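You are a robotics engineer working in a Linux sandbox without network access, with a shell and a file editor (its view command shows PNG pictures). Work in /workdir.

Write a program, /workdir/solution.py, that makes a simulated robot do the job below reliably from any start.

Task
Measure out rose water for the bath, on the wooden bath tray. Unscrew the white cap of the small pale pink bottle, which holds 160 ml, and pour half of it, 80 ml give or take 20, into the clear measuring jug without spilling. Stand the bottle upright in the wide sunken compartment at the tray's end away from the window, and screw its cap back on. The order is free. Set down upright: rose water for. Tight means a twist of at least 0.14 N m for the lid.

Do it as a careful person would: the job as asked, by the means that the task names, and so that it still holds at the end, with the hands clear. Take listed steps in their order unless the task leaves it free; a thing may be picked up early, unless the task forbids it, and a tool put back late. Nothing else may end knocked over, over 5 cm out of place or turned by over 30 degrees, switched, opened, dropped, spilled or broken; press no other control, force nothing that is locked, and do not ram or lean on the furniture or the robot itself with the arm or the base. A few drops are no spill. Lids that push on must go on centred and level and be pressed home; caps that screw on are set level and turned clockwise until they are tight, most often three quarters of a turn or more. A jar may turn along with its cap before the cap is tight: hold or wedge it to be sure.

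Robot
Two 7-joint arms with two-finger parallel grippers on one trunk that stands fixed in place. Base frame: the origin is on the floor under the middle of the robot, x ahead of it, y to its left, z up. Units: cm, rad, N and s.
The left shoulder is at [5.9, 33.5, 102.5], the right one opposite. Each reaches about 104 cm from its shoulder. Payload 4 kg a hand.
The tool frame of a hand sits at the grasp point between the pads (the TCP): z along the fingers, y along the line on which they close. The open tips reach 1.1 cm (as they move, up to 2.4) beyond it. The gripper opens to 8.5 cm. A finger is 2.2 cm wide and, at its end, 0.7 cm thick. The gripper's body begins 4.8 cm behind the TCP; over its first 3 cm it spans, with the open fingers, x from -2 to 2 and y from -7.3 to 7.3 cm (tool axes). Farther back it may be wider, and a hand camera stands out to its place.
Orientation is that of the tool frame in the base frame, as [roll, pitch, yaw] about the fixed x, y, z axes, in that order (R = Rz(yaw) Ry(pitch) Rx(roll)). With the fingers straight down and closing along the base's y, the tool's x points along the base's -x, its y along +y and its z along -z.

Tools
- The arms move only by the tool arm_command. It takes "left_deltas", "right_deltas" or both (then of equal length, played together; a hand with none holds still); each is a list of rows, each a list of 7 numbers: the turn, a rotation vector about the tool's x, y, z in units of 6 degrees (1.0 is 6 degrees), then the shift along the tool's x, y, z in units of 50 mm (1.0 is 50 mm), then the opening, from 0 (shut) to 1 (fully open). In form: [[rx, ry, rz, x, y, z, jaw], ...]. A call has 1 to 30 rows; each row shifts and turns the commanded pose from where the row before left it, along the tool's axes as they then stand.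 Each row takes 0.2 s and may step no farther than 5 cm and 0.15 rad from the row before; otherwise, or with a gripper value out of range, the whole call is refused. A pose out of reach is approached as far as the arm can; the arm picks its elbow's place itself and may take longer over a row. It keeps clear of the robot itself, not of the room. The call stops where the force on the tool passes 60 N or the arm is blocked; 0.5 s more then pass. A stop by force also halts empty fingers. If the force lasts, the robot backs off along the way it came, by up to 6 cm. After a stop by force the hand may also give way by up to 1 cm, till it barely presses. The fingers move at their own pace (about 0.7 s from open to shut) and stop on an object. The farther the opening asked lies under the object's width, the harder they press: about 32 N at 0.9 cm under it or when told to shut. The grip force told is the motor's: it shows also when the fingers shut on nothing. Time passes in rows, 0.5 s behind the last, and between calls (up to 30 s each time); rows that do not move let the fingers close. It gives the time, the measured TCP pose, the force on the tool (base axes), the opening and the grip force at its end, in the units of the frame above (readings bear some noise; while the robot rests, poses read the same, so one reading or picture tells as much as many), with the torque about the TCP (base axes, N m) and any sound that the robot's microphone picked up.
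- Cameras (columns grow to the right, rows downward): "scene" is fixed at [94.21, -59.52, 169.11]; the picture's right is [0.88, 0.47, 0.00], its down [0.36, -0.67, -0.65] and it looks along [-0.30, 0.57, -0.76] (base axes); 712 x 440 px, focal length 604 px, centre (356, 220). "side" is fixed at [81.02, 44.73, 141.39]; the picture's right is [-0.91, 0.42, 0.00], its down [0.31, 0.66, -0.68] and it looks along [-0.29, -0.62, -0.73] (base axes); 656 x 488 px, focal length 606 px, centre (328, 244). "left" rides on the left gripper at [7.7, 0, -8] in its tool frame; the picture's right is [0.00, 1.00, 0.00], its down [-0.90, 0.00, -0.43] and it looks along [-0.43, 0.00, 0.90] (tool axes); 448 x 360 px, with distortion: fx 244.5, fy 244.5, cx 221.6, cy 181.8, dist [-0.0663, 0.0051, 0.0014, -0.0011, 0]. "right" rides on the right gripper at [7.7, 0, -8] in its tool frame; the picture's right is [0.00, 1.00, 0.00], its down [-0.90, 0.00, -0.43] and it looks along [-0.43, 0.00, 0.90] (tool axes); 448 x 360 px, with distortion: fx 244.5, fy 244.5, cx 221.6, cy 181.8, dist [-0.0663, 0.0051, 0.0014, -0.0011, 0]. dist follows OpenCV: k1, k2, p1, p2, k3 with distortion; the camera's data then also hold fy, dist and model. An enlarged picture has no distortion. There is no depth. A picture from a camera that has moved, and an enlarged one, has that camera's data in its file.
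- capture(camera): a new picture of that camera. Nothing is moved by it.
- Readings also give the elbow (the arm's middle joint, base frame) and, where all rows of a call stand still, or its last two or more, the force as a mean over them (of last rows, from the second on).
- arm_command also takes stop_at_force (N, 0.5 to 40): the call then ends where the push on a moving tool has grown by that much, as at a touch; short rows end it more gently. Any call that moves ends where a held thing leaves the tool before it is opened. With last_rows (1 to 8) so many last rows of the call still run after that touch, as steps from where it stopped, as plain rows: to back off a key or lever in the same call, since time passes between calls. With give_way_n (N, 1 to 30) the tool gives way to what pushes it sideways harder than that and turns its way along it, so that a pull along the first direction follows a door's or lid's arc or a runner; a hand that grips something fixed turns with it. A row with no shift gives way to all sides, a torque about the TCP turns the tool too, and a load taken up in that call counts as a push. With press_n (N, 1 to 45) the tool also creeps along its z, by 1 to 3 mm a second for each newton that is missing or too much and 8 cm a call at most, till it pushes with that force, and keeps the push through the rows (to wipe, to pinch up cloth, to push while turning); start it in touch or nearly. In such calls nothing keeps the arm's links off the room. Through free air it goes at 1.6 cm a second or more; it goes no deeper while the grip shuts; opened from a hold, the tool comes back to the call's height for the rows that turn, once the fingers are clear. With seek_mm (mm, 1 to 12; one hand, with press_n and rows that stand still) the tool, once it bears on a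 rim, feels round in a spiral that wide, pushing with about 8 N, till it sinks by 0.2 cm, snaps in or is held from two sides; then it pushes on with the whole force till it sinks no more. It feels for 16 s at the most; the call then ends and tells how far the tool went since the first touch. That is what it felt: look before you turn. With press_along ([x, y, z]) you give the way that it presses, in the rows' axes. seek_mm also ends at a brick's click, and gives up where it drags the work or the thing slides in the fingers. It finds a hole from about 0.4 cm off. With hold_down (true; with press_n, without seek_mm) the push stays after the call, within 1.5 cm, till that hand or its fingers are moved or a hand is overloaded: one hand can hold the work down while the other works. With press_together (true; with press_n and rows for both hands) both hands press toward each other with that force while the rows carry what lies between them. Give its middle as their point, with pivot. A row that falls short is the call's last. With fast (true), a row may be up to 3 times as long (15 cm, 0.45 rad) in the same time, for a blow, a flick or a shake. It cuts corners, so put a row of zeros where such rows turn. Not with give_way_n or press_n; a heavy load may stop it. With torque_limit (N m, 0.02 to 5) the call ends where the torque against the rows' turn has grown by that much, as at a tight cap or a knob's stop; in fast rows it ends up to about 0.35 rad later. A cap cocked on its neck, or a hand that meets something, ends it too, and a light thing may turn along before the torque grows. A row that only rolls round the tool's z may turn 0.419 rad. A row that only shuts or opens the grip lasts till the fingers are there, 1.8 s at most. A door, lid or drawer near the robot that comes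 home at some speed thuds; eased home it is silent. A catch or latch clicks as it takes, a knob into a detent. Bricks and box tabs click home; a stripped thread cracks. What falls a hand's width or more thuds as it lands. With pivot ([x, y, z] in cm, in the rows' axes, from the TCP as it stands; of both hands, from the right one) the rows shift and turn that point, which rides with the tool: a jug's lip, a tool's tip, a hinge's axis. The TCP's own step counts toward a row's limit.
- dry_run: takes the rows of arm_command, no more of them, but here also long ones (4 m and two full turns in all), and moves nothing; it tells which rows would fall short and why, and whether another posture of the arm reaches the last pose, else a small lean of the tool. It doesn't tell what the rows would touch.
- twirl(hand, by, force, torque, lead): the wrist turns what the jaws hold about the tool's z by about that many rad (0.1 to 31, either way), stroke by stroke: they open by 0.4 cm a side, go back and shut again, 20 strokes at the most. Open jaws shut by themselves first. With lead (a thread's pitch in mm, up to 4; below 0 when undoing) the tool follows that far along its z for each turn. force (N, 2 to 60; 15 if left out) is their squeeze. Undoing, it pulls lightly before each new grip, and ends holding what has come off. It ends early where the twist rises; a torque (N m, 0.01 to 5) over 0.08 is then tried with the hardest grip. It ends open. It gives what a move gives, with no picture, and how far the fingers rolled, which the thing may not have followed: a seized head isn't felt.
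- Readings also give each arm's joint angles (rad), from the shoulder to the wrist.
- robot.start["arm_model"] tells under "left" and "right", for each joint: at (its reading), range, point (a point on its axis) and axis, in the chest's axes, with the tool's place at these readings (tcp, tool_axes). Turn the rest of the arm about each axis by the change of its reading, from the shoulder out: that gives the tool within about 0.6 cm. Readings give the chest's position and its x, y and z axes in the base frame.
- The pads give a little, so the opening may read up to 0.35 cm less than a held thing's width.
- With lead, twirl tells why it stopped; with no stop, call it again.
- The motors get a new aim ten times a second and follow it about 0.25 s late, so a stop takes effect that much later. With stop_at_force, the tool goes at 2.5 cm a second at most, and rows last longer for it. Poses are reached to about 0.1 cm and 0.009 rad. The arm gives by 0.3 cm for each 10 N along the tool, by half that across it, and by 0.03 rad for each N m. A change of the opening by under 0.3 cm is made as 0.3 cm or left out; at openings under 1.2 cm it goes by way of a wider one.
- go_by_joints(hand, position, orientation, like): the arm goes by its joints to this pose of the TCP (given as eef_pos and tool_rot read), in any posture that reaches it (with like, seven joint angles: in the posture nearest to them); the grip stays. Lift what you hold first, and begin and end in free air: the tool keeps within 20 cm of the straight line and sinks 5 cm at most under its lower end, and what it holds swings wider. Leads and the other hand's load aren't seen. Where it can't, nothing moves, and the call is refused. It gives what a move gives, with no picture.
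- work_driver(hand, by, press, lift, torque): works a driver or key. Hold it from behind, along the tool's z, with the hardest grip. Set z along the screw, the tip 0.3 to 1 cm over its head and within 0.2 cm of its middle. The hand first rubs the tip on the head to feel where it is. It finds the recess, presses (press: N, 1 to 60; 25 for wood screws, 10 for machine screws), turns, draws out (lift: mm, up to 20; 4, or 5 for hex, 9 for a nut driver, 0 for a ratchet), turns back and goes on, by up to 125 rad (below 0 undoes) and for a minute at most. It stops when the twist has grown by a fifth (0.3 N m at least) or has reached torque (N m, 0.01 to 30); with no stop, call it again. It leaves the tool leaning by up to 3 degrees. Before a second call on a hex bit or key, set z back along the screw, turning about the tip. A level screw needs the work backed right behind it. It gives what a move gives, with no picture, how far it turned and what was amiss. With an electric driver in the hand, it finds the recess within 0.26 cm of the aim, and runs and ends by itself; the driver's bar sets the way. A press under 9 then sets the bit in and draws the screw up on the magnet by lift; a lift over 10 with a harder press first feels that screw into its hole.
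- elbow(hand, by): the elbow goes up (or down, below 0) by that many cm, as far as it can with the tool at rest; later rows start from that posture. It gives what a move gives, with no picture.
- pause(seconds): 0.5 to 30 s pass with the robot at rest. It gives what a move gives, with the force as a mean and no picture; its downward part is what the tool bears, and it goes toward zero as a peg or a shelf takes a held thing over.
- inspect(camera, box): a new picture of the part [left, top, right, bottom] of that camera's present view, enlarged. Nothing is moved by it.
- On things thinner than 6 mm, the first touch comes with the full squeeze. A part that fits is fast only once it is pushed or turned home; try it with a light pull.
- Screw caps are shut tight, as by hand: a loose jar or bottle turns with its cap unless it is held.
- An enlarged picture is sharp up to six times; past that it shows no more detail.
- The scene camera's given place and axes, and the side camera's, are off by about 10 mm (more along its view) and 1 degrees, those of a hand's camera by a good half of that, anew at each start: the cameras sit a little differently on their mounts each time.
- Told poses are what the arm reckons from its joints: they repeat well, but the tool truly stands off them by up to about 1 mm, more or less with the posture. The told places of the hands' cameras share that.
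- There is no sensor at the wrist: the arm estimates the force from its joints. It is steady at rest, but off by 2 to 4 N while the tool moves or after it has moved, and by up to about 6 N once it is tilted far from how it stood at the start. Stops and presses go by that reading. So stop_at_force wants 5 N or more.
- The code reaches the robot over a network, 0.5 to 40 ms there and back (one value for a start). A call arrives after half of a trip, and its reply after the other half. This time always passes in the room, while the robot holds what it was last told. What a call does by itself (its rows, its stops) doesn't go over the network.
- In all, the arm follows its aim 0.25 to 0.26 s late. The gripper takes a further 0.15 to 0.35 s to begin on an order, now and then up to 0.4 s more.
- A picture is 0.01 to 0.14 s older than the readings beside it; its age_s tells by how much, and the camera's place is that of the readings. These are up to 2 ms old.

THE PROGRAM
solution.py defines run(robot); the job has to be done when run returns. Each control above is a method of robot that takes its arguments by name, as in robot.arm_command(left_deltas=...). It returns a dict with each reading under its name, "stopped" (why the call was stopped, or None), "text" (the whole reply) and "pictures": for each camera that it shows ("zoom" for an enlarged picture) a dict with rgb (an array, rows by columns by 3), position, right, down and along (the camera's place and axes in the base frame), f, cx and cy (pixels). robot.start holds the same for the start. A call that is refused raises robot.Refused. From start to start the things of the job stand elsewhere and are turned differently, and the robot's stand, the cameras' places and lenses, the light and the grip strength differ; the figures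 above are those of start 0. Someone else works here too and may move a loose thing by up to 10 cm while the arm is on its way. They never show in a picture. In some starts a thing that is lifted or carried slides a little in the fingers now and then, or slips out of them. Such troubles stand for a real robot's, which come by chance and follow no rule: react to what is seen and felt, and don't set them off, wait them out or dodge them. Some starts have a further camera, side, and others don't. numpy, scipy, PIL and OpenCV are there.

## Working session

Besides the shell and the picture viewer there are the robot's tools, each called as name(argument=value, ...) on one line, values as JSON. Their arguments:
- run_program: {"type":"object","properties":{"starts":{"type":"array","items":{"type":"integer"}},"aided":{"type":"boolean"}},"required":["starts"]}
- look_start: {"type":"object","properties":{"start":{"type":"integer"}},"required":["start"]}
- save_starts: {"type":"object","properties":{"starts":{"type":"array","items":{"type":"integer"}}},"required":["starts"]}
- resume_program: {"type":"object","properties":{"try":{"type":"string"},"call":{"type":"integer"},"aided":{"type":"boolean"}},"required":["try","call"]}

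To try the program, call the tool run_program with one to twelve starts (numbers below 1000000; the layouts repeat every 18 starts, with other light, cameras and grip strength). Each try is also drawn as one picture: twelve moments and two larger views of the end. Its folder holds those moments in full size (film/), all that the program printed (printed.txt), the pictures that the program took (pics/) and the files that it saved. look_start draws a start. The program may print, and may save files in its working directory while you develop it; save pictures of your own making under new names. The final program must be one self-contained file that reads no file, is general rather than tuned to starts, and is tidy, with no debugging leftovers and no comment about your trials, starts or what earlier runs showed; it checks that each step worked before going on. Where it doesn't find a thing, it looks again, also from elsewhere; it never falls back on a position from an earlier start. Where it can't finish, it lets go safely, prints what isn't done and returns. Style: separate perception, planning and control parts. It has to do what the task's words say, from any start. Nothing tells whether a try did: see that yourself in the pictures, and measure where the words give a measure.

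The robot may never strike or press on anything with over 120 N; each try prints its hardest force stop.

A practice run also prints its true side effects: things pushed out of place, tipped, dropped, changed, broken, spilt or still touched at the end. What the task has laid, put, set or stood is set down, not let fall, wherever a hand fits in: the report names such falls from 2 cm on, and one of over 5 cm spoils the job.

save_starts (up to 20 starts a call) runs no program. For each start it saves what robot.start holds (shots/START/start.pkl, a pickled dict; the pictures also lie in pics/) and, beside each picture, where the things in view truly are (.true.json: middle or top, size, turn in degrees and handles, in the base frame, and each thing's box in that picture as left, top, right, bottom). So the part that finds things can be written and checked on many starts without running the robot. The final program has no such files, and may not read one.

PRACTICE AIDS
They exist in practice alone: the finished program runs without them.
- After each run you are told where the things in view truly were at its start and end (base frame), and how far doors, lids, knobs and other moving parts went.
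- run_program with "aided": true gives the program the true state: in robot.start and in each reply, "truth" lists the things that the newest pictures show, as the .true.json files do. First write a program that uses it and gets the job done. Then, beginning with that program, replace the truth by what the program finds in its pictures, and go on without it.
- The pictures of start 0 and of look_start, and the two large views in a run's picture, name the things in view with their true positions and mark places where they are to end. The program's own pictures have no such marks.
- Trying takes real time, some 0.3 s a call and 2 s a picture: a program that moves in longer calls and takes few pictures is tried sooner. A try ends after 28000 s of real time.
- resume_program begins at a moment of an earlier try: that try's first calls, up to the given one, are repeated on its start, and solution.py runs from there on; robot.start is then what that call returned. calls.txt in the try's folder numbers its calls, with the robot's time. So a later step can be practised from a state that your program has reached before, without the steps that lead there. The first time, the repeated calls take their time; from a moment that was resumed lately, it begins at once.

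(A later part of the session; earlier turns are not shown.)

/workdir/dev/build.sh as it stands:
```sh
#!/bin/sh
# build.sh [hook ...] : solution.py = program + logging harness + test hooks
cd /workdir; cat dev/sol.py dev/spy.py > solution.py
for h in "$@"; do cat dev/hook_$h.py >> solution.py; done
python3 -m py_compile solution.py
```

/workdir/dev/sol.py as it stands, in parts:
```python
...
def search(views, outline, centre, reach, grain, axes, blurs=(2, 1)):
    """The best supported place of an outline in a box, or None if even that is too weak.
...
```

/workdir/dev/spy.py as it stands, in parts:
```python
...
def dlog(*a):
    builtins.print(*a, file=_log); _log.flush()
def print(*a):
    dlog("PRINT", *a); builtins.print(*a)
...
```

run_program(starts=[3020,3021,3022,3023,3024,3025,3026,3027,3028,3029,3030,3031], aided=true)

```text
start 3020: the program ran to its end; ended at 221 s after 102 calls; force stops 0; side effects: none; picture: runs/027_start3020/film.png
truly, at the start (base frame, cm): rose water bottle middle [70.6, 0.0, 66.2], turned -52.0 degrees; measuring jug middle [76.2, 11.0, 64.6], turned 0.0 degrees; bath tray's end compartment top [63.0, 6.0, 57.0], turned -90.0 degrees; lid middle [70.6, 0.0, 73.1], turned -52.0 degrees
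truly, at the end (base frame, cm): rose water bottle middle [62.7, 6.1, 64.4], turned -46.0 degrees; measuring jug middle [76.2, 11.0, 64.6], turned 0.0 degrees; bath tray's end compartment top [63.0, 6.0, 57.0], turned -90.0 degrees; lid middle [62.7, 6.1, 71.3], turned -6.0 degrees; strawberry middle [87.4, 2.6, 60.3], turned 70.0 degrees; bunch of grapes middle [88.8, 6.7, 60.9], turned -80.0 degrees; cheese slice middle [89.5, -1.3, 60.6], turned -78.0 degrees; cheese slice middle [89.5, -1.1, 60.2], turned -83.0 degrees; snack plate middle [89.8, 3.8, 59.8], turned -90.0 degrees; strawberry middle [92.0, 3.6, 60.3], turned -78.0 degrees
truly, parts that move: wire book rest turns from 0 (shut) to 35 (open) degrees: -0 at the start, -0 to -0 on the way, -0 at the end
Done.

start 3021: the program ran to its end; ended at 223 s after 100 calls; force stops 0; side effects: none; picture: runs/027_start3021/film.png
truly, at the start (base frame, cm): rose water bottle middle [75.6, -6.6, 66.2], turned -64.0 degrees; measuring jug middle [81.2, 6.0, 64.6], turned 0.0 degrees; bath tray's end compartment top [68.0, 1.0, 57.0], turned -90.0 degrees; lid middle [75.8, -6.6, 73.2], turned -64.0 degrees
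truly, at the end (base frame, cm): rose water bottle middle [67.4, 0.9, 64.4], turned -76.0 degrees; measuring jug middle [81.2, 6.0, 64.6], turned 0.0 degrees; bath tray's end compartment top [68.0, 1.0, 57.0], turned -90.0 degrees; lid middle [67.4, 0.9, 71.3], turned -56.0 degrees; strawberry middle [92.4, -2.4, 60.3], turned 70.0 degrees; bunch of grapes middle [93.8, 1.7, 60.9], turned -80.0 degrees; cheese slice middle [94.5, -6.2, 60.6], turned -78.0 degrees; cheese slice middle [94.5, -6.1, 60.2], turned -83.0 degrees; snack plate middle [94.8, -1.2, 59.8], turned -90.0 degrees; strawberry middle [97.0, -1.4, 60.3], turned -78.0 degrees
truly, parts that move: wire book rest turns from 0 (shut) to 35 (open) degrees: -0 at the start, -0 to -0 on the way, -0 at the end
Done.

start 3022: the program ran to its end; ended at 217 s after 101 calls; force stops 0; side effects: none; picture: runs/027_start3022/film.png
truly, at the start (base frame, cm): rose water bottle middle [72.2, -1.4, 66.2], turned 106.0 degrees; measuring jug middle [76.2, 11.0, 64.6], turned 0.0 degrees; bath tray's end compartment top [63.0, 6.0, 57.0], turned -90.0 degrees; lid middle [72.2, -1.4, 73.1], turned 106.0 degrees
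truly, at the end (base frame, cm): rose water bottle middle [62.6, 6.0, 64.4], turned 105.0 degrees; measuring jug middle [76.2, 11.0, 64.6], turned 0.0 degrees; bath tray's end compartment top [63.0, 6.0, 57.0], turned -90.0 degrees; lid middle [62.6, 6.0, 71.3], turned 144.0 degrees; strawberry middle [87.4, 2.6, 60.3], turned 70.0 degrees; bunch of grapes middle [88.8, 6.7, 60.9], turned -80.0 degrees; cheese slice middle [89.5, -1.3, 60.6], turned -78.0 degrees; cheese slice middle [89.5, -1.1, 60.2], turned -83.0 degrees; snack plate middle [89.8, 3.8, 59.8], turned -90.0 degrees; strawberry middle [92.0, 3.6, 60.3], turned -78.0 degrees
truly, parts that move: wire book rest turns from 0 (shut) to 35 (open) degrees: -0 at the start, -0 to -0 on the way, -0 at the end
Done.

start 3023: the program ran to its end; ended at 224 s after 110 calls; force stops 0; side effects: none; picture: runs/027_start3023/film.png
truly, at the start (base frame, cm): rose water bottle middle [76.8, -11.5, 66.2], turned 59.0 degrees; measuring jug middle [81.2, 1.0, 64.6], turned 0.0 degrees; bath tray's end compartment top [68.0, -4.0, 57.0], turned -90.0 degrees; lid middle [76.8, -11.5, 73.1], turned 59.0 degrees
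truly, at the end (base frame, cm): rose water bottle middle [67.9, -3.0, 64.4], turned 45.0 degrees; measuring jug middle [81.2, 1.0, 64.6], turned 0.0 degrees; bath tray's end compartment top [68.0, -4.0, 57.0], turned -90.0 degrees; lid middle [67.9, -3.0, 71.3], turned 57.0 degrees; strawberry middle [92.4, -7.4, 60.3], turned 70.0 degrees; bunch of grapes middle [93.8, -3.3, 60.9], turned -80.0 degrees; cheese slice middle [94.5, -11.3, 60.6], turned -78.0 degrees; cheese slice middle [94.5, -11.1, 60.2], turned -83.0 degrees; snack plate middle [94.8, -6.2, 59.8], turned -90.0 degrees; strawberry middle [97.0, -6.4, 60.3], turned -78.0 degrees
truly, parts that move: wire book rest turns from 0 (shut) to 35 (open) degrees: -0 at the start, -0 to -0 on the way, -0 at the end
Done.

start 3024: the program ran to its end; ended at 219 s after 100 calls; force stops 0; side effects: none; picture: runs/027_start3024/film.png
truly, at the start (base frame, cm): rose water bottle middle [76.2, -3.7, 66.2], turned 140.0 degrees; measuring jug middle [81.2, 6.0, 64.6], turned 0.0 degrees; bath tray's end compartment top [68.0, 1.0, 57.0], turned -90.0 degrees; lid middle [76.2, -3.7, 73.1], turned 140.0 degrees
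truly, at the end (base frame, cm): rose water bottle middle [67.7, 1.0, 64.4], turned 135.0 degrees; measuring jug middle [81.2, 6.0, 64.6], turned 0.0 degrees; bath tray's end compartment top [68.0, 1.0, 57.0], turned -90.0 degrees; lid middle [67.7, 1.0, 71.3], turned 150.0 degrees; strawberry middle [92.4, -2.4, 60.3], turned 70.0 degrees; bunch of grapes middle [93.8, 1.7, 60.9], turned -80.0 degrees; cheese slice middle [94.5, -6.2, 60.6], turned -78.0 degrees; cheese slice middle [94.5, -6.1, 60.2], turned -83.0 degrees; snack plate middle [94.8, -1.2, 59.8], turned -90.0 degrees; strawberry middle [97.0, -1.4, 60.3], turned -78.0 degrees
truly, parts that move: wire book rest turns from 0 (shut) to 35 (open) degrees: -0 at the start, -0 to -0 on the way, -0 at the end
Done.

start 3025: the program ran to its end; ended at 222 s after 100 calls; force stops 0; side effects: none; picture: runs/027_start3025/film.png
truly, at the start (base frame, cm): rose water bottle middle [82.4, -3.0, 66.2], turned -166.0 degrees; measuring jug middle [86.2, 6.0, 64.6], turned 0.0 degrees; bath tray's end compartment top [73.0, 1.0, 57.0], turned -90.0 degrees; lid middle [82.4, -3.0, 73.1], turned -166.0 degrees
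truly, at the end (base frame, cm): rose water bottle middle [72.5, 5.9, 64.4], turned -165.0 degrees; measuring jug middle [86.2, 6.0, 64.6], turned 0.0 degrees; bath tray's end compartment top [73.0, 1.0, 57.0], turned -90.0 degrees; lid middle [72.5, 5.9, 71.3], turned -153.0 degrees; strawberry middle [97.4, -2.4, 60.3], turned 70.0 degrees; bunch of grapes middle [98.8, 1.7, 60.9], turned -80.0 degrees; cheese slice middle [99.5, -6.3, 60.6], turned -78.0 degrees; cheese slice middle [99.5, -6.1, 60.2], turned -83.0 degrees; snack plate middle [99.8, -1.2, 59.8], turned -90.0 degrees; strawberry middle [102.0, -1.4, 60.3], turned -78.0 degrees
truly, parts that move: wire book rest turns from 0 (shut) to 35 (open) degrees: -0 at the start, -0 to -0 on the way, -0 at the end
Done.

start 3026: the program ran to its end; ended at 221 s after 100 calls; force stops 0; side effects: none; picture: runs/027_start3026/film.png
truly, at the start (base frame, cm): rose water bottle middle [77.6, -5.1, 66.2], turned -40.0 degrees; measuring jug middle [81.2, 6.0, 64.6], turned 0.0 degrees; bath tray's end compartment top [68.0, 1.0, 57.0], turned -90.0 degrees; lid middle [77.6, -5.1, 73.1], turned -40.0 degrees
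truly, at the end (base frame, cm): rose water bottle middle [67.7, 0.9, 64.4], turned -45.0 degrees; measuring jug middle [81.2, 6.0, 64.6], turned 0.0 degrees; bath tray's end compartment top [68.0, 1.0, 57.0], turned -90.0 degrees; lid middle [67.7, 0.9, 71.3], turned -25.0 degrees; strawberry middle [92.4, -2.4, 60.3], turned 70.0 degrees; bunch of grapes middle [93.8, 1.7, 60.9], turned -80.0 degrees; cheese slice middle [94.5, -6.3, 60.6], turned -78.0 degrees; cheese slice middle [94.5, -6.1, 60.2], turned -83.0 degrees; snack plate middle [94.8, -1.2, 59.8], turned -90.0 degrees; strawberry middle [97.0, -1.4, 60.3], turned -78.0 degrees
truly, parts that move: wire book rest turns from 0 (shut) to 35 (open) degrees: -0 at the start, -0 to -0 on the way, -0 at the end
Done.

start 3027: the program ran to its end; ended at 207 s after 99 calls; force stops 0; side effects: none; picture: runs/027_start3027/film.png
truly, at the start (base frame, cm): rose water bottle middle [83.5, -5.3, 66.2], turned 2.0 degrees; measuring jug middle [86.2, 6.0, 64.6], turned 0.0 degrees; bath tray's end compartment top [73.0, 1.0, 57.0], turned -90.0 degrees
truly, at the end (base frame, cm): rose water bottle middle [72.4, 5.6, 64.4], turned -1.0 degrees; measuring jug middle [86.2, 6.0, 64.6], turned 0.0 degrees; bath tray's end compartment top [73.0, 1.0, 57.0], turned -90.0 degrees; lid middle [72.4, 5.6, 71.3], turned 19.0 degrees; strawberry middle [97.4, -2.4, 60.3], turned 70.0 degrees; bunch of grapes middle [98.8, 1.7, 60.9], turned -80.0 degrees; cheese slice middle [99.5, -6.3, 60.6], turned -78.0 degrees; cheese slice middle [99.5, -6.1, 60.2], turned -83.0 degrees; snack plate middle [99.8, -1.2, 59.8], turned -90.0 degrees; strawberry middle [102.0, -1.4, 60.3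], turned -78.0 degrees
truly, parts that move: wire book rest turns from 0 (shut) to 35 (open) degrees: -0 at the start, -0 to -0 on the way, -0 at the end
Done.

start 3028: the program ran to its end; ended at 212 s after 99 calls; force stops 0; side effects: none; picture: runs/027_start3028/film.png
truly, at the start (base frame, cm): rose water bottle middle [74.6, 0.2, 66.2], turned -70.0 degrees; measuring jug middle [76.2, 11.0, 64.6], turned 0.0 degrees; bath tray's end compartment top [63.0, 6.0, 57.0], turned -90.0 degrees; lid middle [74.6, 0.2, 73.1], turned -70.0 degrees
truly, at the end (base frame, cm): rose water bottle middle [62.6, 5.8, 64.4], turned -75.0 degrees; measuring jug middle [76.2, 11.0, 64.6], turned 0.0 degrees; bath tray's end compartment top [63.0, 6.0, 57.0], turned -90.0 degrees; lid middle [62.6, 5.8, 71.3], turned -34.0 degrees; strawberry middle [87.4, 2.6, 60.3], turned 70.0 degrees; bunch of grapes middle [88.8, 6.7, 60.9], turned -80.0 degrees; cheese slice middle [89.5, -1.3, 60.6], turned -78.0 degrees; cheese slice middle [89.5, -1.1, 60.2], turned -83.0 degrees; snack plate middle [89.8, 3.8, 59.8], turned -90.0 degrees; strawberry middle [92.0, 3.6, 60.3], turned -78.0 degrees
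truly, parts that move: wire book rest turns from 0 (shut) to 35 (open) degrees: -0 at the start, -0 to -0 on the way, -0 at the end
Done.

start 3029: the program ran to its end; ended at 227 s after 100 calls; force stops 0; side effects: none; picture: runs/027_start3029/film.png
truly, at the start (base frame, cm): rose water bottle middle [84.1, -4.4, 66.2], turned 107.0 degrees; measuring jug middle [86.2, 6.0, 64.6], turned 0.0 degrees; bath tray's end compartment top [73.0, 1.0, 57.0], turned -90.0 degrees; lid middle [84.1, -4.4, 73.1], turned 107.0 degrees
truly, at the end (base frame, cm): rose water bottle middle [72.8, 5.9, 64.4], turned 105.0 degrees; measuring jug middle [86.2, 6.0, 64.6], turned 0.0 degrees; bath tray's end compartment top [73.0, 1.0, 57.0], turned -90.0 degrees; lid middle [72.8, 5.9, 71.3], turned 125.0 degrees; strawberry middle [97.4, -2.4, 60.3], turned 70.0 degrees; bunch of grapes middle [98.8, 1.7, 60.9], turned -80.0 degrees; cheese slice middle [99.5, -6.2, 60.6], turned -78.0 degrees; cheese slice middle [99.5, -6.1, 60.2], turned -83.0 degrees; snack plate middle [99.8, -1.2, 59.8], turned -90.0 degrees; strawberry middle [102.0, -1.4, 60.3], turned -78.0 degrees
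truly, parts that move: wire book rest turns from 0 (shut) to 35 (open) degrees: -0 at the start, -0 to -0 on the way, -0 at the end
Done.

start 3030: the program ran to its end; ended at 219 s after 100 calls; force stops 0; side effects: none; picture: runs/027_start3030/film.png
truly, at the start (base frame, cm): rose water bottle middle [76.8, -7.0, 66.2], turned 140.0 degrees; measuring jug middle [81.2, 6.0, 64.6], turned 0.0 degrees; bath tray's end compartment top [68.0, 1.0, 57.0], turned -90.0 degrees; lid middle [76.8, -7.0, 73.1], turned 140.0 degrees
truly, at the end (base frame, cm): rose water bottle middle [67.7, 0.8, 64.4], turned 135.0 degrees; measuring jug middle [81.2, 6.0, 64.6], turned 0.0 degrees; bath tray's end compartment top [68.0, 1.0, 57.0], turned -90.0 degrees; lid middle [67.7, 0.8, 71.3], turned 154.0 degrees; strawberry middle [92.4, -2.4, 60.3], turned 70.0 degrees; bunch of grapes middle [93.8, 1.7, 60.9], turned -80.0 degrees; cheese slice middle [94.5, -6.2, 60.6], turned -78.0 degrees; cheese slice middle [94.5, -6.1, 60.2], turned -83.0 degrees; snack plate middle [94.8, -1.2, 59.8], turned -90.0 degrees; strawberry middle [97.0, -1.4, 60.3], turned -78.0 degrees
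truly, parts that move: wire book rest turns from 0 (shut) to 35 (open) degrees: -0 at the start, -0 to -0 on the way, -0 at the end
Done.

start 3031: the program ran to its end; ended at 223 s after 100 calls; force stops 0; side effects: none; picture: runs/027_start3031/film.png
truly, at the start (base frame, cm): rose water bottle middle [75.6, -5.9, 66.2], turned 15.0 degrees; measuring jug middle [81.2, 6.0, 64.6], turned 0.0 degrees; bath tray's end compartment top [68.0, 1.0, 57.0], turned -90.0 degrees; lid middle [75.6, -5.9, 73.1], turned 15.0 degrees
truly, at the end (base frame, cm): rose water bottle middle [67.6, 0.9, 64.4], turned 16.0 degrees; measuring jug middle [81.2, 6.0, 64.6], turned 0.0 degrees; bath tray's end compartment top [68.0, 1.0, 57.0], turned -90.0 degrees; lid middle [67.6, 0.9, 71.3], turned 34.0 degrees; strawberry middle [92.4, -2.4, 60.3], turned 70.0 degrees; bunch of grapes middle [93.8, 1.7, 60.9], turned -80.0 degrees; cheese slice middle [94.5, -6.2, 60.6], turned -78.0 degrees; cheese slice middle [94.5, -6.1, 60.2], turned -83.0 degrees; snack plate middle [94.8, -1.2, 59.8], turned -90.0 degrees; strawberry middle [97.0, -1.4, 60.3], turned -78.0 degrees
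truly, parts that move: wire book rest turns from 0 (shut) to 35 (open) degrees: -0 at the start, -0 to -0 on the way, -0 at the end
Done.
```

```bash
cd /workdir; python3 dev/events.py '027_*' | grep -v "press/seek"; cat > dev/margins.py <<'EOF'
"""Lowest accepted scores per step, to see how near each check comes to its threshold."""
import re,sys,glob,collections,numpy as np
S=collections.defaultdict(list)
for f in sum([glob.glob(f'/workdir/runs/{a}/log.txt') for a in sys.argv[1:]],[]):
    w=''
    for l in open(f):
        m=re.match(r'\d+ (\S+) (inspect|capture)',l)
        if m: w='>'.join(m[1].split('>')[-4:])
        m=re.search(r'search (\w+).*score ([\d.]+)',l)
        if m: S[m[1],w].append(float(m[2]))
for k in sorted(S): print(f'{k[0]:9s}{k[1][-48:]:50s}{len(S[k]):4d} min {min(S[k]):.2f} med {np.median(S[k]):.2f}')
EOF
python3 dev/margins.py '026_*' '027_*'
```

```text
027_start3020 102 calls ml ['160', '80'] rolled ['-5.4', '4.32']
027_start3021 100 calls ml ['160', '83'] rolled ['-5.0', '4.74']
027_start3022 101 calls ml ['162', '82'] rolled ['-5.4', '4.74']
027_start3023 110 calls ml ['162', '81'] rolled ['-4.8', '4.74']
      26 nd_at>carry>lift_to>bring slide [-0.1 -0.1 -2.2] tilt 0>1
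      95 screw_on>set_on_neck>move cap slide 1.5>1.2 tilt 0
027_start3024 100 calls ml ['162', '79'] rolled ['-5.0', '4.74']
027_start3025 100 calls ml ['161', '79'] rolled ['-5.0', '4.74']
027_start3026 100 calls ml ['162', '85'] rolled ['-5.0', '4.74']
027_start3027 99 calls ml ['162', '80'] rolled ['-5.0', '4.74']
027_start3028 99 calls ml ['161', '79'] rolled ['-5.4', '4.74']
      82 screw_on>swing cap slide 1.5>1.2 tilt 1
027_start3029 100 calls ml ['162', '76'] rolled ['-5.0', '4.74']
027_start3030 100 calls ml ['163', '85'] rolled ['-5.0', '4.74']
027_start3031 100 calls ml ['162', '83'] rolled ['-5.0', '4.74']
CAP      carry>lift_to>bring>sight_held                      17 min 0.55 med 0.62
CAP      release_bottle>sight_standing                       15 min 0.56 med 0.62
CAP      screw_on                                            21 min 0.53 med 0.62
CAP      screw_on>take_off>find_top                          12 min 0.65 med 0.68
CAP      set_down>lower>bring>sight_held                     17 min 0.56 med 0.64
CAP      stand_at>carry>bring>sight_held                     15 min 0.57 med 0.65
CAP      stand_at>set_down>close>sight_standing              17 min 0.59 med 0.65
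CAP      stand_at>set_down>lower>sight_held                  17 min 0.59 med 0.65
CAP      stand_at>set_down>sight_standing                    17 min 0.61 med 0.65
CAP      take>approach>sight_standing                        45 min 0.53 med 0.62
CAP      take>close>sight_standing                           15 min 0.59 med 0.63
CAP      unscrew>measure                                     15 min 0.59 med 0.65
CAP      unscrew>take_off>find_top                           30 min 0.58 med 0.66
CAP_AFAR survey>look_from_all_sides>look                     15 min 0.49 med 0.59
JUG      measure_out>pour>jug_in_doubt>look                  15 min 0.62 med 0.64
JUG      survey>look_from_all_sides>look                     15 min 0.56 med 0.59
JUG      take>approach>jug_in_doubt>look                     15 min 0.39 med 0.50
RING     measure_out>pour>bring>sight_held                   15 min 0.50 med 0.53
RING     measure_out>pour>line_up>sight_held                 15 min 0.51 med 0.57
RING     measure_out>pour>set_down>sight_standing            15 min 0.60 med 0.69
RING     measure_out>pour>tip_out>sight_held                 15 min 0.46 med 0.58
RING     pour>lift_to>bring>sight_held                       30 min 0.46 med 0.58
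RING     pour>set_down>close>sight_standing                  15 min 0.57 med 0.68
RING     pour>set_down>lower>sight_held                      15 min 0.61 med 0.70
RING     screw_on>measure                                    21 min 0.57 med 0.68
RING     screw_on>take_off>measure                            6 min 0.67 med 0.68
RING     set_down>lower>bring>sight_held                     17 min 0.56 med 0.67
RING     unscrew>take_off>measure                            15 min 0.59 med 0.68
TRAY     survey>look_from_all_sides>look                     15 min 0.50 med 0.53
TRAY_AFAR                                                    15 min 0.47 med 0.56
```

```bash
cd /workdir; cat > dev/hook_lost.py <<'EOF'

_afar, _near = find_tray_afar, find_tray
_lost = {"afar": 2, "near": 1}
def find_tray_afar(views):
    found = _afar(views)
    if _lost["afar"]:
        _lost["afar"] -= 1; dlog("HOOK lost afar"); return None
    return found
def find_tray(views, rough):
    found = _near(views, rough)
    if _lost["near"]:
        _lost["near"] -= 1; dlog("HOOK lost near"); return None
    return found
EOF
dev/build.sh lost
```

```text
(no output)
```

run_program(starts=[3020,2007], aided=true)

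```text
start 3020: the program ran to its end; ended at 263 s after 120 calls; force stops 0; side effects: none; picture: runs/028_start3020/film.png
truly, at the start (base frame, cm): rose water bottle middle [70.6, 0.0, 66.2], turned -52.0 degrees; measuring jug middle [76.2, 11.0, 64.6], turned 0.0 degrees; bath tray's end compartment top [63.0, 6.0, 57.0], turned -90.0 degrees; lid middle [70.6, 0.0, 73.1], turned -52.0 degrees
truly, at the end (base frame, cm): rose water bottle middle [62.6, 5.9, 64.4], turned -48.0 degrees; measuring jug middle [76.2, 11.0, 64.6], turned 0.0 degrees; bath tray's end compartment top [63.0, 6.0, 57.0], turned -90.0 degrees; lid middle [62.6, 5.9, 71.3], turned -9.0 degrees; strawberry middle [87.4, 2.6, 60.3], turned 70.0 degrees; bunch of grapes middle [88.8, 6.7, 60.9], turned -80.0 degrees; cheese slice middle [89.5, -1.3, 60.6], turned -78.0 degrees; cheese slice middle [89.5, -1.1, 60.2], turned -83.0 degrees; snack plate middle [89.8, 3.8, 59.8], turned -90.0 degrees; strawberry middle [92.0, 3.6, 60.3], turned -78.0 degrees
truly, parts that move: wire book rest turns from 0 (shut) to 35 (open) degrees: -0 at the start, -0 to -0 on the way, -0 at the end
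Done.

start 2007: the program ran to its end; ended at 270 s after 120 calls; force stops 0; side effects: none; picture: runs/028_start2007/film.png
truly, at the start (base frame, cm): rose water bottle middle [85.6, -10.2, 66.2], turned -80.0 degrees; measuring jug middle [86.2, 1.0, 64.6], turned 0.0 degrees; bath tray's end compartment top [73.0, -4.0, 57.0], turned -90.0 degrees
truly, at the end (base frame, cm): rose water bottle middle [73.4, 1.0, 64.4], turned -75.0 degrees; measuring jug middle [86.2, 1.0, 64.6], turned 0.0 degrees; bath tray's end compartment top [73.0, -4.0, 57.0], turned -90.0 degrees; lid middle [73.4, 1.0, 71.3], turned -55.0 degrees; strawberry middle [97.4, -7.4, 60.3], turned 70.0 degrees; bunch of grapes middle [98.8, -3.3, 60.9], turned -80.0 degrees; cheese slice middle [99.5, -11.3, 60.6], turned -78.0 degrees; cheese slice middle [99.5, -11.1, 60.2], turned -83.0 degrees; snack plate middle [99.8, -6.2, 59.8], turned -90.0 degrees; strawberry middle [102.0, -6.4, 60.3], turned -78.0 degrees; chocolate bar middle [105.5, -7.3, 60.4], turned -101.0 degrees
truly, parts that move: wire book rest turns from 0 (shut) to 35 (open) degrees: -0 at the start, -0 to -0 on the way, -0 at the end
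Done.
```

```bash
cd /workdir; grep -h "TRAY\|HOOK\|leant\|mount" runs/028_*/log.txt | cut -c1-150; sed -n '/^class Bottle/,/^class Cap/p' dev/sol.py | sed -n '30,150p'
```

```text
    search TRAY_AFAR [73.12 -4.55 57.09  0.  ] off [ 7.12 -4.55  0.09  0.  ] score 0.56  0.9s
HOOK lost afar
    search TRAY_AFAR [74.34 -3.89 58.03  0.01] off [ 8.34 -3.89  1.03  0.01] score 0.60  0.5s
HOOK lost afar
    search TRAY_AFAR [74.44 -3.56 57.84  0.  ] off [ 8.44 -3.56  0.84  0.  ] score 0.62  0.5s
    mount [ 0.11 -0.39  0.38] [-0.83  0.3  -0.16]
    search TRAY [72.97 -4.13 56.94  0.  ] off [-1.47 -0.57 -0.91  0.  ] score 0.54  1.2s
HOOK lost near
    search TRAY_AFAR [74.2  -4.17 57.09  0.01] off [ 8.2  -4.17  0.09  0.01] score 0.51  2.0s
    mount [ 0.13 -0.45  0.31] [-0.87  0.28 -0.1 ]
    search TRAY [72.97 -4.15 57.    0.  ] off [-1.23  0.02 -0.09 -0.  ] score 0.53  1.2s
    search TRAY_AFAR [63.94  5.81 56.34 -0.01] off [-2.06  5.81 -0.66 -0.01] score 0.58  1.0s
HOOK lost afar
    search TRAY_AFAR [66.75  6.56 54.66 -0.01] off [ 0.75  6.56 -2.34 -0.01] score 0.49  0.5s
HOOK lost afar
    search TRAY_AFAR [63.52  6.38 56.53 -0.  ] off [-2.48  6.38 -0.47 -0.  ] score 0.59  0.5s
    mount [-0.31 -0.17 -0.43] [ 0.5   0.61 -0.5 ]
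    search TRAY [63.    6.   56.72  0.  ] off [-0.52 -0.37  0.19  0.  ] score 0.55  1.1s
HOOK lost near
    search TRAY_AFAR [64.31  5.95 57.    0.  ] off [-1.69  5.95  0.    0.  ] score 0.50  2.0s
    mount [-0.29 -0.31 -0.55] [ 0.39  0.6  -0.55]
    search TRAY [63.02  6.   56.88  0.  ] off [-1.3   0.04 -0.12  0.  ] score 0.53  1.1s
    def sight(self, foot, reach):
        """Looks for the cap or the neck ring of a bottle that is expected at `foot`; True if it is seen."""
        outline, height = (CAP, CAP_HEIGHT) if self.closed else (RING, RING_HEIGHT)
        found = self.hand.find(replace(outline, lean=self.lean), foot + height * self.lean[:, 2], reach)
        self.foot = foot if found is None else found - height * self.lean[:, 2]
        return found is not None

    def sight_standing(self, reach, tolerance):
        """Looks for the bottle on the tray; True if it stands within the tolerance of where it was."""
        expected = self.scene.tray.ground_under(self.foot)
        return self.sight(expected, [reach, reach, 1.2]) and np.linalg.norm(self.foot - expected) < tolerance

    def sight_held(self):
        """Looks how the bottle sits in the fingers; False if it is gone, unseen, or has slid or swung far."""
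        expected = self.foot = self.point(0)
        if self.held and not self.held_by_body:
            self.hand.stay(3)  # the fingers may still be shutting
        if not self.held:
            return False
        seen = self.held_by_body and self.sight(expected, [1.5, 0.4, 2.6])
        if not seen or np.linalg.norm(flat(self.foot - expected)) > 1.1:
            self.sight_slipped(self.foot)
        self.held_foot = self.hand.local(self.foot)
        return seen and np.linalg.norm(self.foot + GRIP_HEIGHT * UP - self.hand.position) < 1.2

    def sight_slipped(self, guess):
        """Looks for a bottle that has swung about the pads or hangs low between them."""
        pads, hinge = self.hand.position, unit(flat(self.hand.axes[:, 1]))
        if self.closed and self.held_by_body and (swung := find_swung_bottle(self.hand.look(), pads, hinge)):
            self.foot, self.held_axis = swung[0], swung[1] @ self.hand.axes
        elif not self.sight(pads + 0.5 * np.cross(UP, hinge) - 11.8 * UP, [2.0, 0.4, 4.2]) and self.held_by_body:
            self.foot = guess

    def read_level(self, highest):
        """How high the liquid stands in the upright bottle; None if that can't be seen."""
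        for half_height in (5.0, 7.0):
            level = find_level(self.hand.zoom(self.foot + 8 * UP, half_height), self.foot, highest)
            if level is not None:
                return level
        return None

    def take(self):
        """Closes the hand round the standing bottle; if things aren't as expected, they are surveyed anew."""
        for _ in range(4):
            if self.approach() and self.close():
                return
            self.find_anew()
        raise Unfinished("the bottle could not be gripped")

    def find_anew(self):
        self.let_go()
        self.foot = self.scene.find_things(self.closed)

    def approach(self):
        """Brings the open fingers round the bottle, looking for it again at each stage of the way in."""
        axes = side_axes(grasp_azimuth(self.foot, self.scene.jug))
        self.hand.opening = BODY_OPENING
        for short, reach, tolerance in ((STANDOFF, 4.5, 3.0), (6, 3.0, 1.5), (0, 1.5, 1.2)):
            self.hand.move(self.foot + GRIP_HEIGHT * UP - short * axes[:, 2], axes)
            if not self.sight_standing(reach, tolerance):
                return False
            if short == STANDOFF and self.scene.jug_in_doubt(self.hand, enough=0.36):
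                return False
        return True

    def close(self):
        """Shuts the fingers on the bottle that stands between them, and notes how it sits."""
        self.held_axis = UP @ side_axes(0)
        self.hand.move(self.foot + GRIP_HEIGHT * UP, self.upright_axes(), step=1.0)
        self.hand.grip(0)
        seen = self.held_by_body and self.sight_standing(0.8, 1.0)
        self.held_foot = self.hand.local(self.foot)
        return seen

    def let_go(self):
        """Opens the fingers and draws the hand back from the bottle."""
        self.hand.grip(BODY_OPENING)
        fingers = unit(flat(self.hand.axes[:, 2]))
        self.hand.shift(-max(STANDOFF - (self.foot - self.hand.position) @ fingers, 0) * fingers)

    def bring(self, feet, azimuths=None, step=1.0):
        """Takes the upright bottle's foot through the places; True if it got there and still sits well."""
        if not self.held:
            return False
        all_axes = [self.upright_axes(azimuth) for azimuth in azimuths or [None] * len(feet)]
        stopped = self.hand.travel([(foot - axes @ self.held_foot, axes) for foot, axes in zip(feet, all_axes)], step)
        return self.sight_held() and not stopped

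    def lift_to(self, height):
        return self.bring([flat(self.foot) + height * UP])

    def lower(self, place):
        """Lowers the held bottle onto a place of the tray till it bears; False if it hangs on an edge."""
        floor = self.scene.tray.centre[2]
        if np.linalg.norm(self.foot - place) > 0.9 and (self.held_by_body or self.foot[2] > floor + 0.9):
            hover = flat(place) + (floor + CARRY_HEIGHT) * UP
            height = max(self.foot[2], hover[2])
            self.bring([flat(self.foot) + height * UP, flat(place) + height * UP, hover])
            if np.linalg.norm(flat(self.foot - place)) > 0.2:
                self.bring([hover])
        if self.held:
            highest_foot = max(self.foot[2], self.hand.position[2] - GRIP_HEIGHT)
            self.hand.feel_toward(self.hand.position - (highest_foot - place[2] + 1.2) * UP)
        self.sight_held()
        return not self.held or self.foot[2] < place[2] + BOARD_HEIGHT / 2

    def set_down(self, place):
        """Stands the bottle at a place, lets it settle upright and grips it afresh, also if it has slipped out."""
        if not any(self.lower(place + along * self.scene.tray.axes[:, 0]) for along in (0, -1.2, 1.2)):
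            raise Unfinished("the bottle would not stand level on the tray")
        was_held = self.held
        self.hand.grip(BODY_OPENING)
        self.hand.stay(4)
        if not (was_held and self.sight_standing(1.5, 1.2) and self.close()):
            self.foot = self.scene.tray.ground_under(self.foot)
            self.let_go()
            self.take()

    def carry(self, spot):
        """Carries the standing bottle just above the tray, round the jug, to above a spot; True if it got there."""
        azimuth = np.arctan2(self.hand.axes[1, 2], self.hand.axes[0, 2])
```

```bash
cd /workdir; sed -n '/    def pour(self, tilt)/,$p' dev/sol.py; awk 'length>120' dev/sol.py; python3 - <<'EOF'
import ast,re
s=open('/workdir/dev/sol.py').read()
t=ast.parse(s)
names=[n.name for n in ast.walk(t) if isinstance(n,(ast.FunctionDef,ast.ClassDef))]+[x.id for n in t.body if isinstance(n,ast.Assign) for x in n.targets if isinstance(x,ast.Name)]
print('used once:',[n for n in set(names) if len(re.findall(r'\b'+n+r'\b',s))<2])
print([l for l in s.split('\n') if 'print(' in l or 'open(' in l or 'truth' in l])
EOF
```

```text
    def pour(self, tilt):
        """Carries the bottle to the jug, tips it and stands it back; False if it never came to the tipping."""
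        bottle, scene = self.bottle, self.scene
        self.left.swing(*jug_watch_pose(scene.jug, np.radians(-65)), [-0.1, 1.0, -0.5, 1.0, 0.5, 1.3, -2.3])
        over_jug = scene.jug[2] + JUG_HEIGHT + 2.5
        lifted = bottle.lift_to(self.spot[2] + 2) and bottle.lift_to(over_jug)
        lined_up = lifted and self.line_up()
        jug_lost = lined_up and scene.jug_in_doubt(self.left, enough=0.48)
        if lined_up and not jug_lost:
            self.tip_out(tilt)
        if lifted:
            bottle.bring([flat(bottle.foot) + over_jug * UP, flat(self.spot) + over_jug * UP],
                         [None, WORK_AZIMUTH], step=2.0)
        bottle.set_down(self.spot)
        if jug_lost:
            bottle.find_anew()
            bottle.take()
        bottle.stand_at(self.spot)
        return lined_up and not jug_lost

    def pour_poses(self, tilts):
        return [pour_pose(self.scene.jug, tilt, self.bottle.held_foot, self.bottle.held_axis) for tilt in tilts]

    def line_up(self):
        """Brings the upright bottle beside the jug's mouth; True if it got there and still sits well."""
        stopped = self.right.travel(self.pour_poses([0]))
        return self.bottle.sight_held() and not stopped

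    def tip_out(self, tilt):
        """Tips the bottle over the jug, slowly once the stream is near, waits for it to die down and rights it."""
        steep = np.radians(60)
        tilts = np.append(np.linspace(0, steep, 16)[1:], np.linspace(steep, tilt, 16)[1:])
        if not self.right.follow(self.pour_poses(tilts)):
            self.right.follow(self.pour_poses([tilt] * 25))
        reached = np.arccos(np.clip(UP @ self.right.axes @ self.bottle.held_axis, -1, 1))
        self.right.travel(self.pour_poses(np.linspace(reached, 0, 25)[1:]))
        self.bottle.sight_held()

    def release_bottle(self):
        """Leaves the bottle standing, checks from a step back that it does, and lifts the hand clear."""
        bottle = self.bottle
        if bottle.foot is None:
            return
        ground = self.scene.tray.ground_under(bottle.foot)
        if bottle.held and bottle.foot[2] > ground[2] + 0.9:
            bottle.lower(ground if self.spot is None else self.spot)
        bottle.let_go()
        if bottle.sight_standing(3.0, 3.0) and self.scene.tray.sunken_at(bottle.foot):
            self.undone.remove(self.STANDING)
        self.right.shift(10 * UP)

    def release_cap(self):
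        if self.cap.held and not self.bottle.closed:
            self.right.shift(np.array([0.0, -15.0, 20.0]))
            self.cap.lay_down()
        elif self.left.opening == 0:
            self.cap.let_go()


def run(robot):
    Job(robot).do()
used once: ['run', '__post_init__']
['        print("Not done: " + "; ".join(self.undone) if self.undone else "Done.")', '            print("Trouble:", trouble)']
```

```bash
cd /workdir; cp dev/sol.py solution.py; cp dev/sol.py dev/sol_v28.py; python3 -m py_compile solution.py; grep -c "" solution.py; grep -n "pickle\|HOOK\|dlog" solution.py
```

```text
1260
```

run_program(starts=[4100,4101,4102,4103,4104,4105,4106,4107,4108,4109,4110,4111])

```text
start 4100: the program ran to its end; ended at 175 s after 75 calls; force stops 0; side effects: none; picture: runs/029_start4100/film.png
truly, at the start (base frame, cm): rose water bottle middle [70.6, 0.0, 66.2], turned -52.0 degrees; measuring jug middle [76.2, 11.0, 64.6], turned 0.0 degrees; bath tray's end compartment top [63.0, 6.0, 57.0], turned -90.0 degrees; lid middle [70.6, 0.0, 73.1], turned -52.0 degrees
truly, at the end (base frame, cm): rose water bottle middle [62.4, 5.9, 64.4], turned -52.0 degrees; measuring jug middle [76.2, 11.0, 64.6], turned 0.0 degrees; bath tray's end compartment top [63.0, 6.0, 57.0], turned -90.0 degrees; lid middle [62.4, 5.9, 71.3], turned 17.0 degrees; strawberry middle [87.4, 2.6, 60.3], turned 70.0 degrees; bunch of grapes middle [88.8, 6.7, 60.9], turned -80.0 degrees; cheese slice middle [89.5, -1.2, 60.6], turned -78.0 degrees; cheese slice middle [89.5, -1.1, 60.2], turned -83.0 degrees; snack plate middle [89.8, 3.8, 59.8], turned -90.0 degrees; strawberry middle [92.0, 3.6, 60.3], turned -78.0 degrees
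truly, parts that move: wire book rest turns from 0 (shut) to 35 (open) degrees: -0 at the start, -0 to -0 on the way, -0 at the end
Trouble: it found no way there; nothing moved
Not done: pouring half of the rose water

start 4101: the program ran to its end; ended at 225 s after 102 calls; force stops 0; side effects: none; picture: runs/029_start4101/film.png
truly, at the start (base frame, cm): rose water bottle middle [75.6, -6.6, 66.2], turned -64.0 degrees; measuring jug middle [81.2, 6.0, 64.6], turned 0.0 degrees; bath tray's end compartment top [68.0, 1.0, 57.0], turned -90.0 degrees; lid middle [75.8, -6.6, 73.2], turned -64.0 degrees
truly, at the end (base frame, cm): rose water bottle middle [67.8, 0.9, 64.4], turned -75.0 degrees; measuring jug middle [81.2, 6.0, 64.6], turned 0.0 degrees; bath tray's end compartment top [68.0, 1.0, 57.0], turned -90.0 degrees; lid middle [67.8, 0.9, 71.3], turned -52.0 degrees; strawberry middle [92.4, -2.4, 60.3], turned 70.0 degrees; bunch of grapes middle [93.8, 1.7, 60.9], turned -80.0 degrees; cheese slice middle [94.5, -6.2, 60.6], turned -78.0 degrees; cheese slice middle [94.5, -6.1, 60.2], turned -83.0 degrees; snack plate middle [94.8, -1.2, 59.8], turned -90.0 degrees; strawberry middle [97.0, -1.4, 60.3], turned -78.0 degrees
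truly, parts that move: wire book rest turns from 0 (shut) to 35 (open) degrees: -0 at the start, -0 to -0 on the way, -0 at the end
Done.

start 4102: the program ran to its end; ended at 213 s after 99 calls; force stops 0; side effects: none; picture: runs/029_start4102/film.png
truly, at the start (base frame, cm): rose water bottle middle [72.2, -1.4, 66.2], turned 106.0 degrees; measuring jug middle [76.2, 11.0, 64.6], turned 0.0 degrees; bath tray's end compartment top [63.0, 6.0, 57.0], turned -90.0 degrees; lid middle [72.2, -1.4, 73.1], turned 106.0 degrees
truly, at the end (base frame, cm): rose water bottle middle [62.3, 5.7, 64.4], turned 104.0 degrees; measuring jug middle [76.2, 11.0, 64.6], turned 0.0 degrees; bath tray's end compartment top [63.0, 6.0, 57.0], turned -90.0 degrees; lid middle [62.3, 5.7, 71.3], turned 145.0 degrees; strawberry middle [87.4, 2.6, 60.3], turned 70.0 degrees; bunch of grapes middle [88.8, 6.7, 60.9], turned -80.0 degrees; cheese slice middle [89.5, -1.3, 60.6], turned -78.0 degrees; cheese slice middle [89.5, -1.1, 60.2], turned -83.0 degrees; snack plate middle [89.8, 3.8, 59.8], turned -90.0 degrees; strawberry middle [92.0, 3.6, 60.3], turned -78.0 degrees
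truly, parts that move: wire book rest turns from 0 (shut) to 35 (open) degrees: -0 at the start, -0 to -0 on the way, -0 at the end
Done.

start 4103: the program ran to its end; ended at 206 s after 101 calls; force stops 0; side effects: none; picture: runs/029_start4103/film.png
truly, at the start (base frame, cm): rose water bottle middle [76.8, -11.5, 66.2], turned 59.0 degrees; measuring jug middle [81.2, 1.0, 64.6], turned 0.0 degrees; bath tray's end compartment top [68.0, -4.0, 57.0], turned -90.0 degrees; lid middle [76.8, -11.5, 73.1], turned 59.0 degrees
truly, at the end (base frame, cm): rose water bottle middle [67.3, -3.3, 64.4], turned 52.0 degrees; measuring jug middle [81.2, 1.0, 64.6], turned 0.0 degrees; bath tray's end compartment top [68.0, -4.0, 57.0], turned -90.0 degrees; lid middle [67.3, -3.3, 71.3], turned 62.0 degrees; strawberry middle [92.4, -7.4, 60.3], turned 70.0 degrees; bunch of grapes middle [93.8, -3.3, 60.9], turned -80.0 degrees; cheese slice middle [94.5, -11.3, 60.6], turned -78.0 degrees; cheese slice middle [94.5, -11.1, 60.2], turned -83.0 degrees; snack plate middle [94.8, -6.2, 59.8], turned -90.0 degrees; strawberry middle [97.0, -6.4, 60.3], turned -78.0 degrees
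truly, parts that move: wire book rest turns from 0 (shut) to 35 (open) degrees: -0 at the start, -0 to -0 on the way, -0 at the end
Done.

start 4104: the program ran to its end; ended at 208 s after 99 calls; force stops 0; side effects: none; picture: runs/029_start4104/film.png
truly, at the start (base frame, cm): rose water bottle middle [76.2, -3.7, 66.2], turned 140.0 degrees; measuring jug middle [81.2, 6.0, 64.6], turned 0.0 degrees; bath tray's end compartment top [68.0, 1.0, 57.0], turned -90.0 degrees; lid middle [76.2, -3.7, 73.1], turned 140.0 degrees
truly, at the end (base frame, cm): rose water bottle middle [67.5, 0.9, 64.4], turned 135.0 degrees; measuring jug middle [81.2, 6.0, 64.6], turned 0.0 degrees; bath tray's end compartment top [68.0, 1.0, 57.0], turned -90.0 degrees; lid middle [67.5, 0.9, 71.3], turned 153.0 degrees; strawberry middle [92.4, -2.4, 60.3], turned 70.0 degrees; bunch of grapes middle [93.8, 1.7, 60.9], turned -80.0 degrees; cheese slice middle [94.5, -6.3, 60.6], turned -78.0 degrees; cheese slice middle [94.5, -6.1, 60.2], turned -83.0 degrees; snack plate middle [94.8, -1.2, 59.8], turned -90.0 degrees; strawberry middle [97.0, -1.4, 60.3], turned -78.0 degrees
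truly, parts that move: wire book rest turns from 0 (shut) to 35 (open) degrees: -0 at the start, -0 to -0 on the way, -0 at the end
Done.

start 4105: the program ran to its end; ended at 252 s after 118 calls; force stops 0; side effects: none; picture: runs/029_start4105/film.png
truly, at the start (base frame, cm): rose water bottle middle [82.4, -3.0, 66.2], turned -166.0 degrees; measuring jug middle [86.2, 6.0, 64.6], turned 0.0 degrees; bath tray's end compartment top [73.0, 1.0, 57.0], turned -90.0 degrees
truly, at the end (base frame, cm): rose water bottle middle [72.3, 6.0, 64.4], turned -175.0 degrees; measuring jug middle [86.2, 6.0, 64.6], turned 0.0 degrees; bath tray's end compartment top [73.0, 1.0, 57.0], turned -90.0 degrees; lid middle [72.3, 6.0, 71.3], turned -156.0 degrees; strawberry middle [97.4, -2.4, 60.3], turned 70.0 degrees; bunch of grapes middle [98.8, 1.7, 60.9], turned -80.0 degrees; cheese slice middle [99.5, -6.2, 60.6], turned -78.0 degrees; cheese slice middle [99.5, -6.1, 60.2], turned -83.0 degrees; snack plate middle [99.8, -1.2, 59.8], turned -90.0 degrees; strawberry middle [102.0, -1.4, 60.3], turned -78.0 degrees
truly, parts that move: wire book rest turns from 0 (shut) to 35 (open) degrees: -0 at the start, -0 to -0 on the way, -0 at the end
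Done.

start 4106: the program ran to its end; ended at 227 s after 102 calls; force stops 0; side effects: none; picture: runs/029_start4106/film.png
truly, at the start (base frame, cm): rose water bottle middle [77.6, -5.1, 66.2], turned -40.0 degrees; measuring jug middle [81.2, 6.0, 64.6], turned 0.0 degrees; bath tray's end compartment top [68.0, 1.0, 57.0], turned -90.0 degrees
truly, at the end (base frame, cm): rose water bottle middle [67.8, 0.9, 64.4], turned -45.0 degrees; measuring jug middle [81.2, 6.0, 64.6], turned 0.0 degrees; bath tray's end compartment top [68.0, 1.0, 57.0], turned -90.0 degrees; lid middle [67.8, 0.9, 71.3], turned -32.0 degrees; strawberry middle [92.4, -2.4, 60.3], turned 70.0 degrees; bunch of grapes middle [93.8, 1.7, 60.9], turned -80.0 degrees; cheese slice middle [94.5, -6.3, 60.6], turned -78.0 degrees; cheese slice middle [94.5, -6.1, 60.2], turned -83.0 degrees; snack plate middle [94.8, -1.2, 59.8], turned -90.0 degrees; strawberry middle [97.0, -1.4, 60.3], turned -78.0 degrees
truly, parts that move: wire book rest turns from 0 (shut) to 35 (open) degrees: -0 at the start, -0 to -0 on the way, -0 at the end
Done.

start 4107: the program ran to its end; ended at 226 s after 102 calls; force stops 0; side effects: none; picture: runs/029_start4107/film.png
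truly, at the start (base frame, cm): rose water bottle middle [83.5, -5.3, 66.2], turned 2.0 degrees; measuring jug middle [86.2, 6.0, 64.6], turned 0.0 degrees; bath tray's end compartment top [73.0, 1.0, 57.0], turned -90.0 degrees
truly, at the end (base frame, cm): rose water bottle middle [72.8, 6.0, 64.4], turned 5.0 degrees; measuring jug middle [86.2, 6.0, 64.6], turned 0.0 degrees; bath tray's end compartment top [73.0, 1.0, 57.0], turned -90.0 degrees; lid middle [72.8, 6.0, 71.3], turned 24.0 degrees; strawberry middle [97.4, -2.4, 60.3], turned 70.0 degrees; bunch of grapes middle [98.8, 1.7, 60.9], turned -80.0 degrees; cheese slice middle [99.5, -6.2, 60.6], turned -78.0 degrees; cheese slice middle [99.5, -6.1, 60.2], turned -83.0 degrees; snack plate middle [99.8, -1.2, 59.8], turned -90.0 degrees; strawberry middle [102.0, -1.4, 60.3], turned -78.0 degrees
truly, parts that move: wire book rest turns from 0 (shut) to 35 (open) degrees: -0 at the start, -0 to -0 on the way, -0 at the end
Done.

start 4108: the program ran to its end; ended at 225 s after 100 calls; force stops 0; side effects: none; picture: runs/029_start4108/film.png
truly, at the start (base frame, cm): rose water bottle middle [74.6, 0.2, 66.2], turned -70.0 degrees; measuring jug middle [76.2, 11.0, 64.6], turned 0.0 degrees; bath tray's end compartment top [63.0, 6.0, 57.0], turned -90.0 degrees; lid middle [74.6, 0.2, 73.1], turned -70.0 degrees
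truly, at the end (base frame, cm): rose water bottle middle [62.7, 6.0, 64.4], turned -75.0 degrees; measuring jug middle [76.2, 11.0, 64.6], turned 0.0 degrees; bath tray's end compartment top [63.0, 6.0, 57.0], turned -90.0 degrees; lid middle [62.7, 6.0, 71.4], turned -35.0 degrees; strawberry middle [87.4, 2.6, 60.3], turned 70.0 degrees; bunch of grapes middle [88.8, 6.7, 60.9], turned -80.0 degrees; cheese slice middle [89.5, -1.2, 60.6], turned -78.0 degrees; cheese slice middle [89.5, -1.1, 60.2], turned -83.0 degrees; snack plate middle [89.8, 3.8, 59.8], turned -90.0 degrees; strawberry middle [92.0, 3.6, 60.3], turned -78.0 degrees
truly, parts that move: wire book rest turns from 0 (shut) to 35 (open) degrees: -0 at the start, -0 to -0 on the way, -0 at the end
Done.

start 4109: the program ran to its end; ended at 221 s after 99 calls; force stops 0; side effects: none; picture: runs/029_start4109/film.png
truly, at the start (base frame, cm): rose water bottle middle [84.1, -4.4, 66.2], turned 107.0 degrees; measuring jug middle [86.2, 6.0, 64.6], turned 0.0 degrees; bath tray's end compartment top [73.0, 1.0, 57.0], turned -90.0 degrees
truly, at the end (base frame, cm): rose water bottle middle [72.5, 5.7, 64.4], turned 105.0 degrees; measuring jug middle [86.2, 6.0, 64.6], turned 0.0 degrees; bath tray's end compartment top [73.0, 1.0, 57.0], turned -90.0 degrees; lid middle [72.5, 5.7, 71.3], turned 124.0 degrees; strawberry middle [97.4, -2.4, 60.3], turned 70.0 degrees; bunch of grapes middle [98.8, 1.7, 60.9], turned -80.0 degrees; cheese slice middle [99.5, -6.2, 60.6], turned -78.0 degrees; cheese slice middle [99.5, -6.1, 60.2], turned -83.0 degrees; snack plate middle [99.8, -1.2, 59.8], turned -90.0 degrees; strawberry middle [102.0, -1.4, 60.3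], turned -78.0 degrees
truly, parts that move: wire book rest turns from 0 (shut) to 35 (open) degrees: -0 at the start, -0 to -0 on the way, -0 at the end
Done.

start 4110: the program ran to its end; ended at 215 s after 99 calls; force stops 0; side effects: none; picture: runs/029_start4110/film.png
truly, at the start (base frame, cm): rose water bottle middle [76.8, -7.0, 66.2], turned 140.0 degrees; measuring jug middle [81.2, 6.0, 64.6], turned 0.0 degrees; bath tray's end compartment top [68.0, 1.0, 57.0], turned -90.0 degrees; lid middle [76.8, -7.0, 73.1], turned 140.0 degrees
truly, at the end (base frame, cm): rose water bottle middle [67.5, 1.0, 64.4], turned 135.0 degrees; measuring jug middle [81.2, 6.0, 64.6], turned 0.0 degrees; bath tray's end compartment top [68.0, 1.0, 57.0], turned -90.0 degrees; lid middle [67.5, 1.0, 71.3], turned 155.0 degrees; strawberry middle [92.4, -2.4, 60.3], turned 70.0 degrees; bunch of grapes middle [93.8, 1.7, 60.9], turned -80.0 degrees; cheese slice middle [94.5, -6.2, 60.6], turned -78.0 degrees; cheese slice middle [94.5, -6.1, 60.2], turned -83.0 degrees; snack plate middle [94.8, -1.2, 59.8], turned -90.0 degrees; strawberry middle [97.0, -1.4, 60.3], turned -78.0 degrees
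truly, parts that move: wire book rest turns from 0 (shut) to 35 (open) degrees: -0 at the start, -0 to -0 on the way, -0 at the end
Done.

start 4111: the program ran to its end; ended at 223 s after 100 calls; force stops 0; side effects: none; picture: runs/029_start4111/film.png
truly, at the start (base frame, cm): rose water bottle middle [75.6, -5.9, 66.2], turned 15.0 degrees; measuring jug middle [81.2, 6.0, 64.6], turned 0.0 degrees; bath tray's end compartment top [68.0, 1.0, 57.0], turned -90.0 degrees; lid middle [75.6, -5.9, 73.1], turned 15.0 degrees
truly, at the end (base frame, cm): rose water bottle middle [67.5, 0.9, 64.4], turned 14.0 degrees; measuring jug middle [81.2, 6.0, 64.6], turned 0.0 degrees; bath tray's end compartment top [68.0, 1.0, 57.0], turned -90.0 degrees; lid middle [67.5, 0.9, 71.3], turned 34.0 degrees; strawberry middle [92.4, -2.4, 60.3], turned 70.0 degrees; bunch of grapes middle [93.8, 1.7, 60.9], turned -80.0 degrees; cheese slice middle [94.5, -6.2, 60.6], turned -78.0 degrees; cheese slice middle [94.5, -6.1, 60.2], turned -83.0 degrees; snack plate middle [94.8, -1.2, 59.8], turned -90.0 degrees; strawberry middle [97.0, -1.4, 60.3], turned -78.0 degrees
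truly, parts that move: wire book rest turns from 0 (shut) to 35 (open) degrees: -0 at the start, -0 to -0 on the way, -0 at the end
Done.
```

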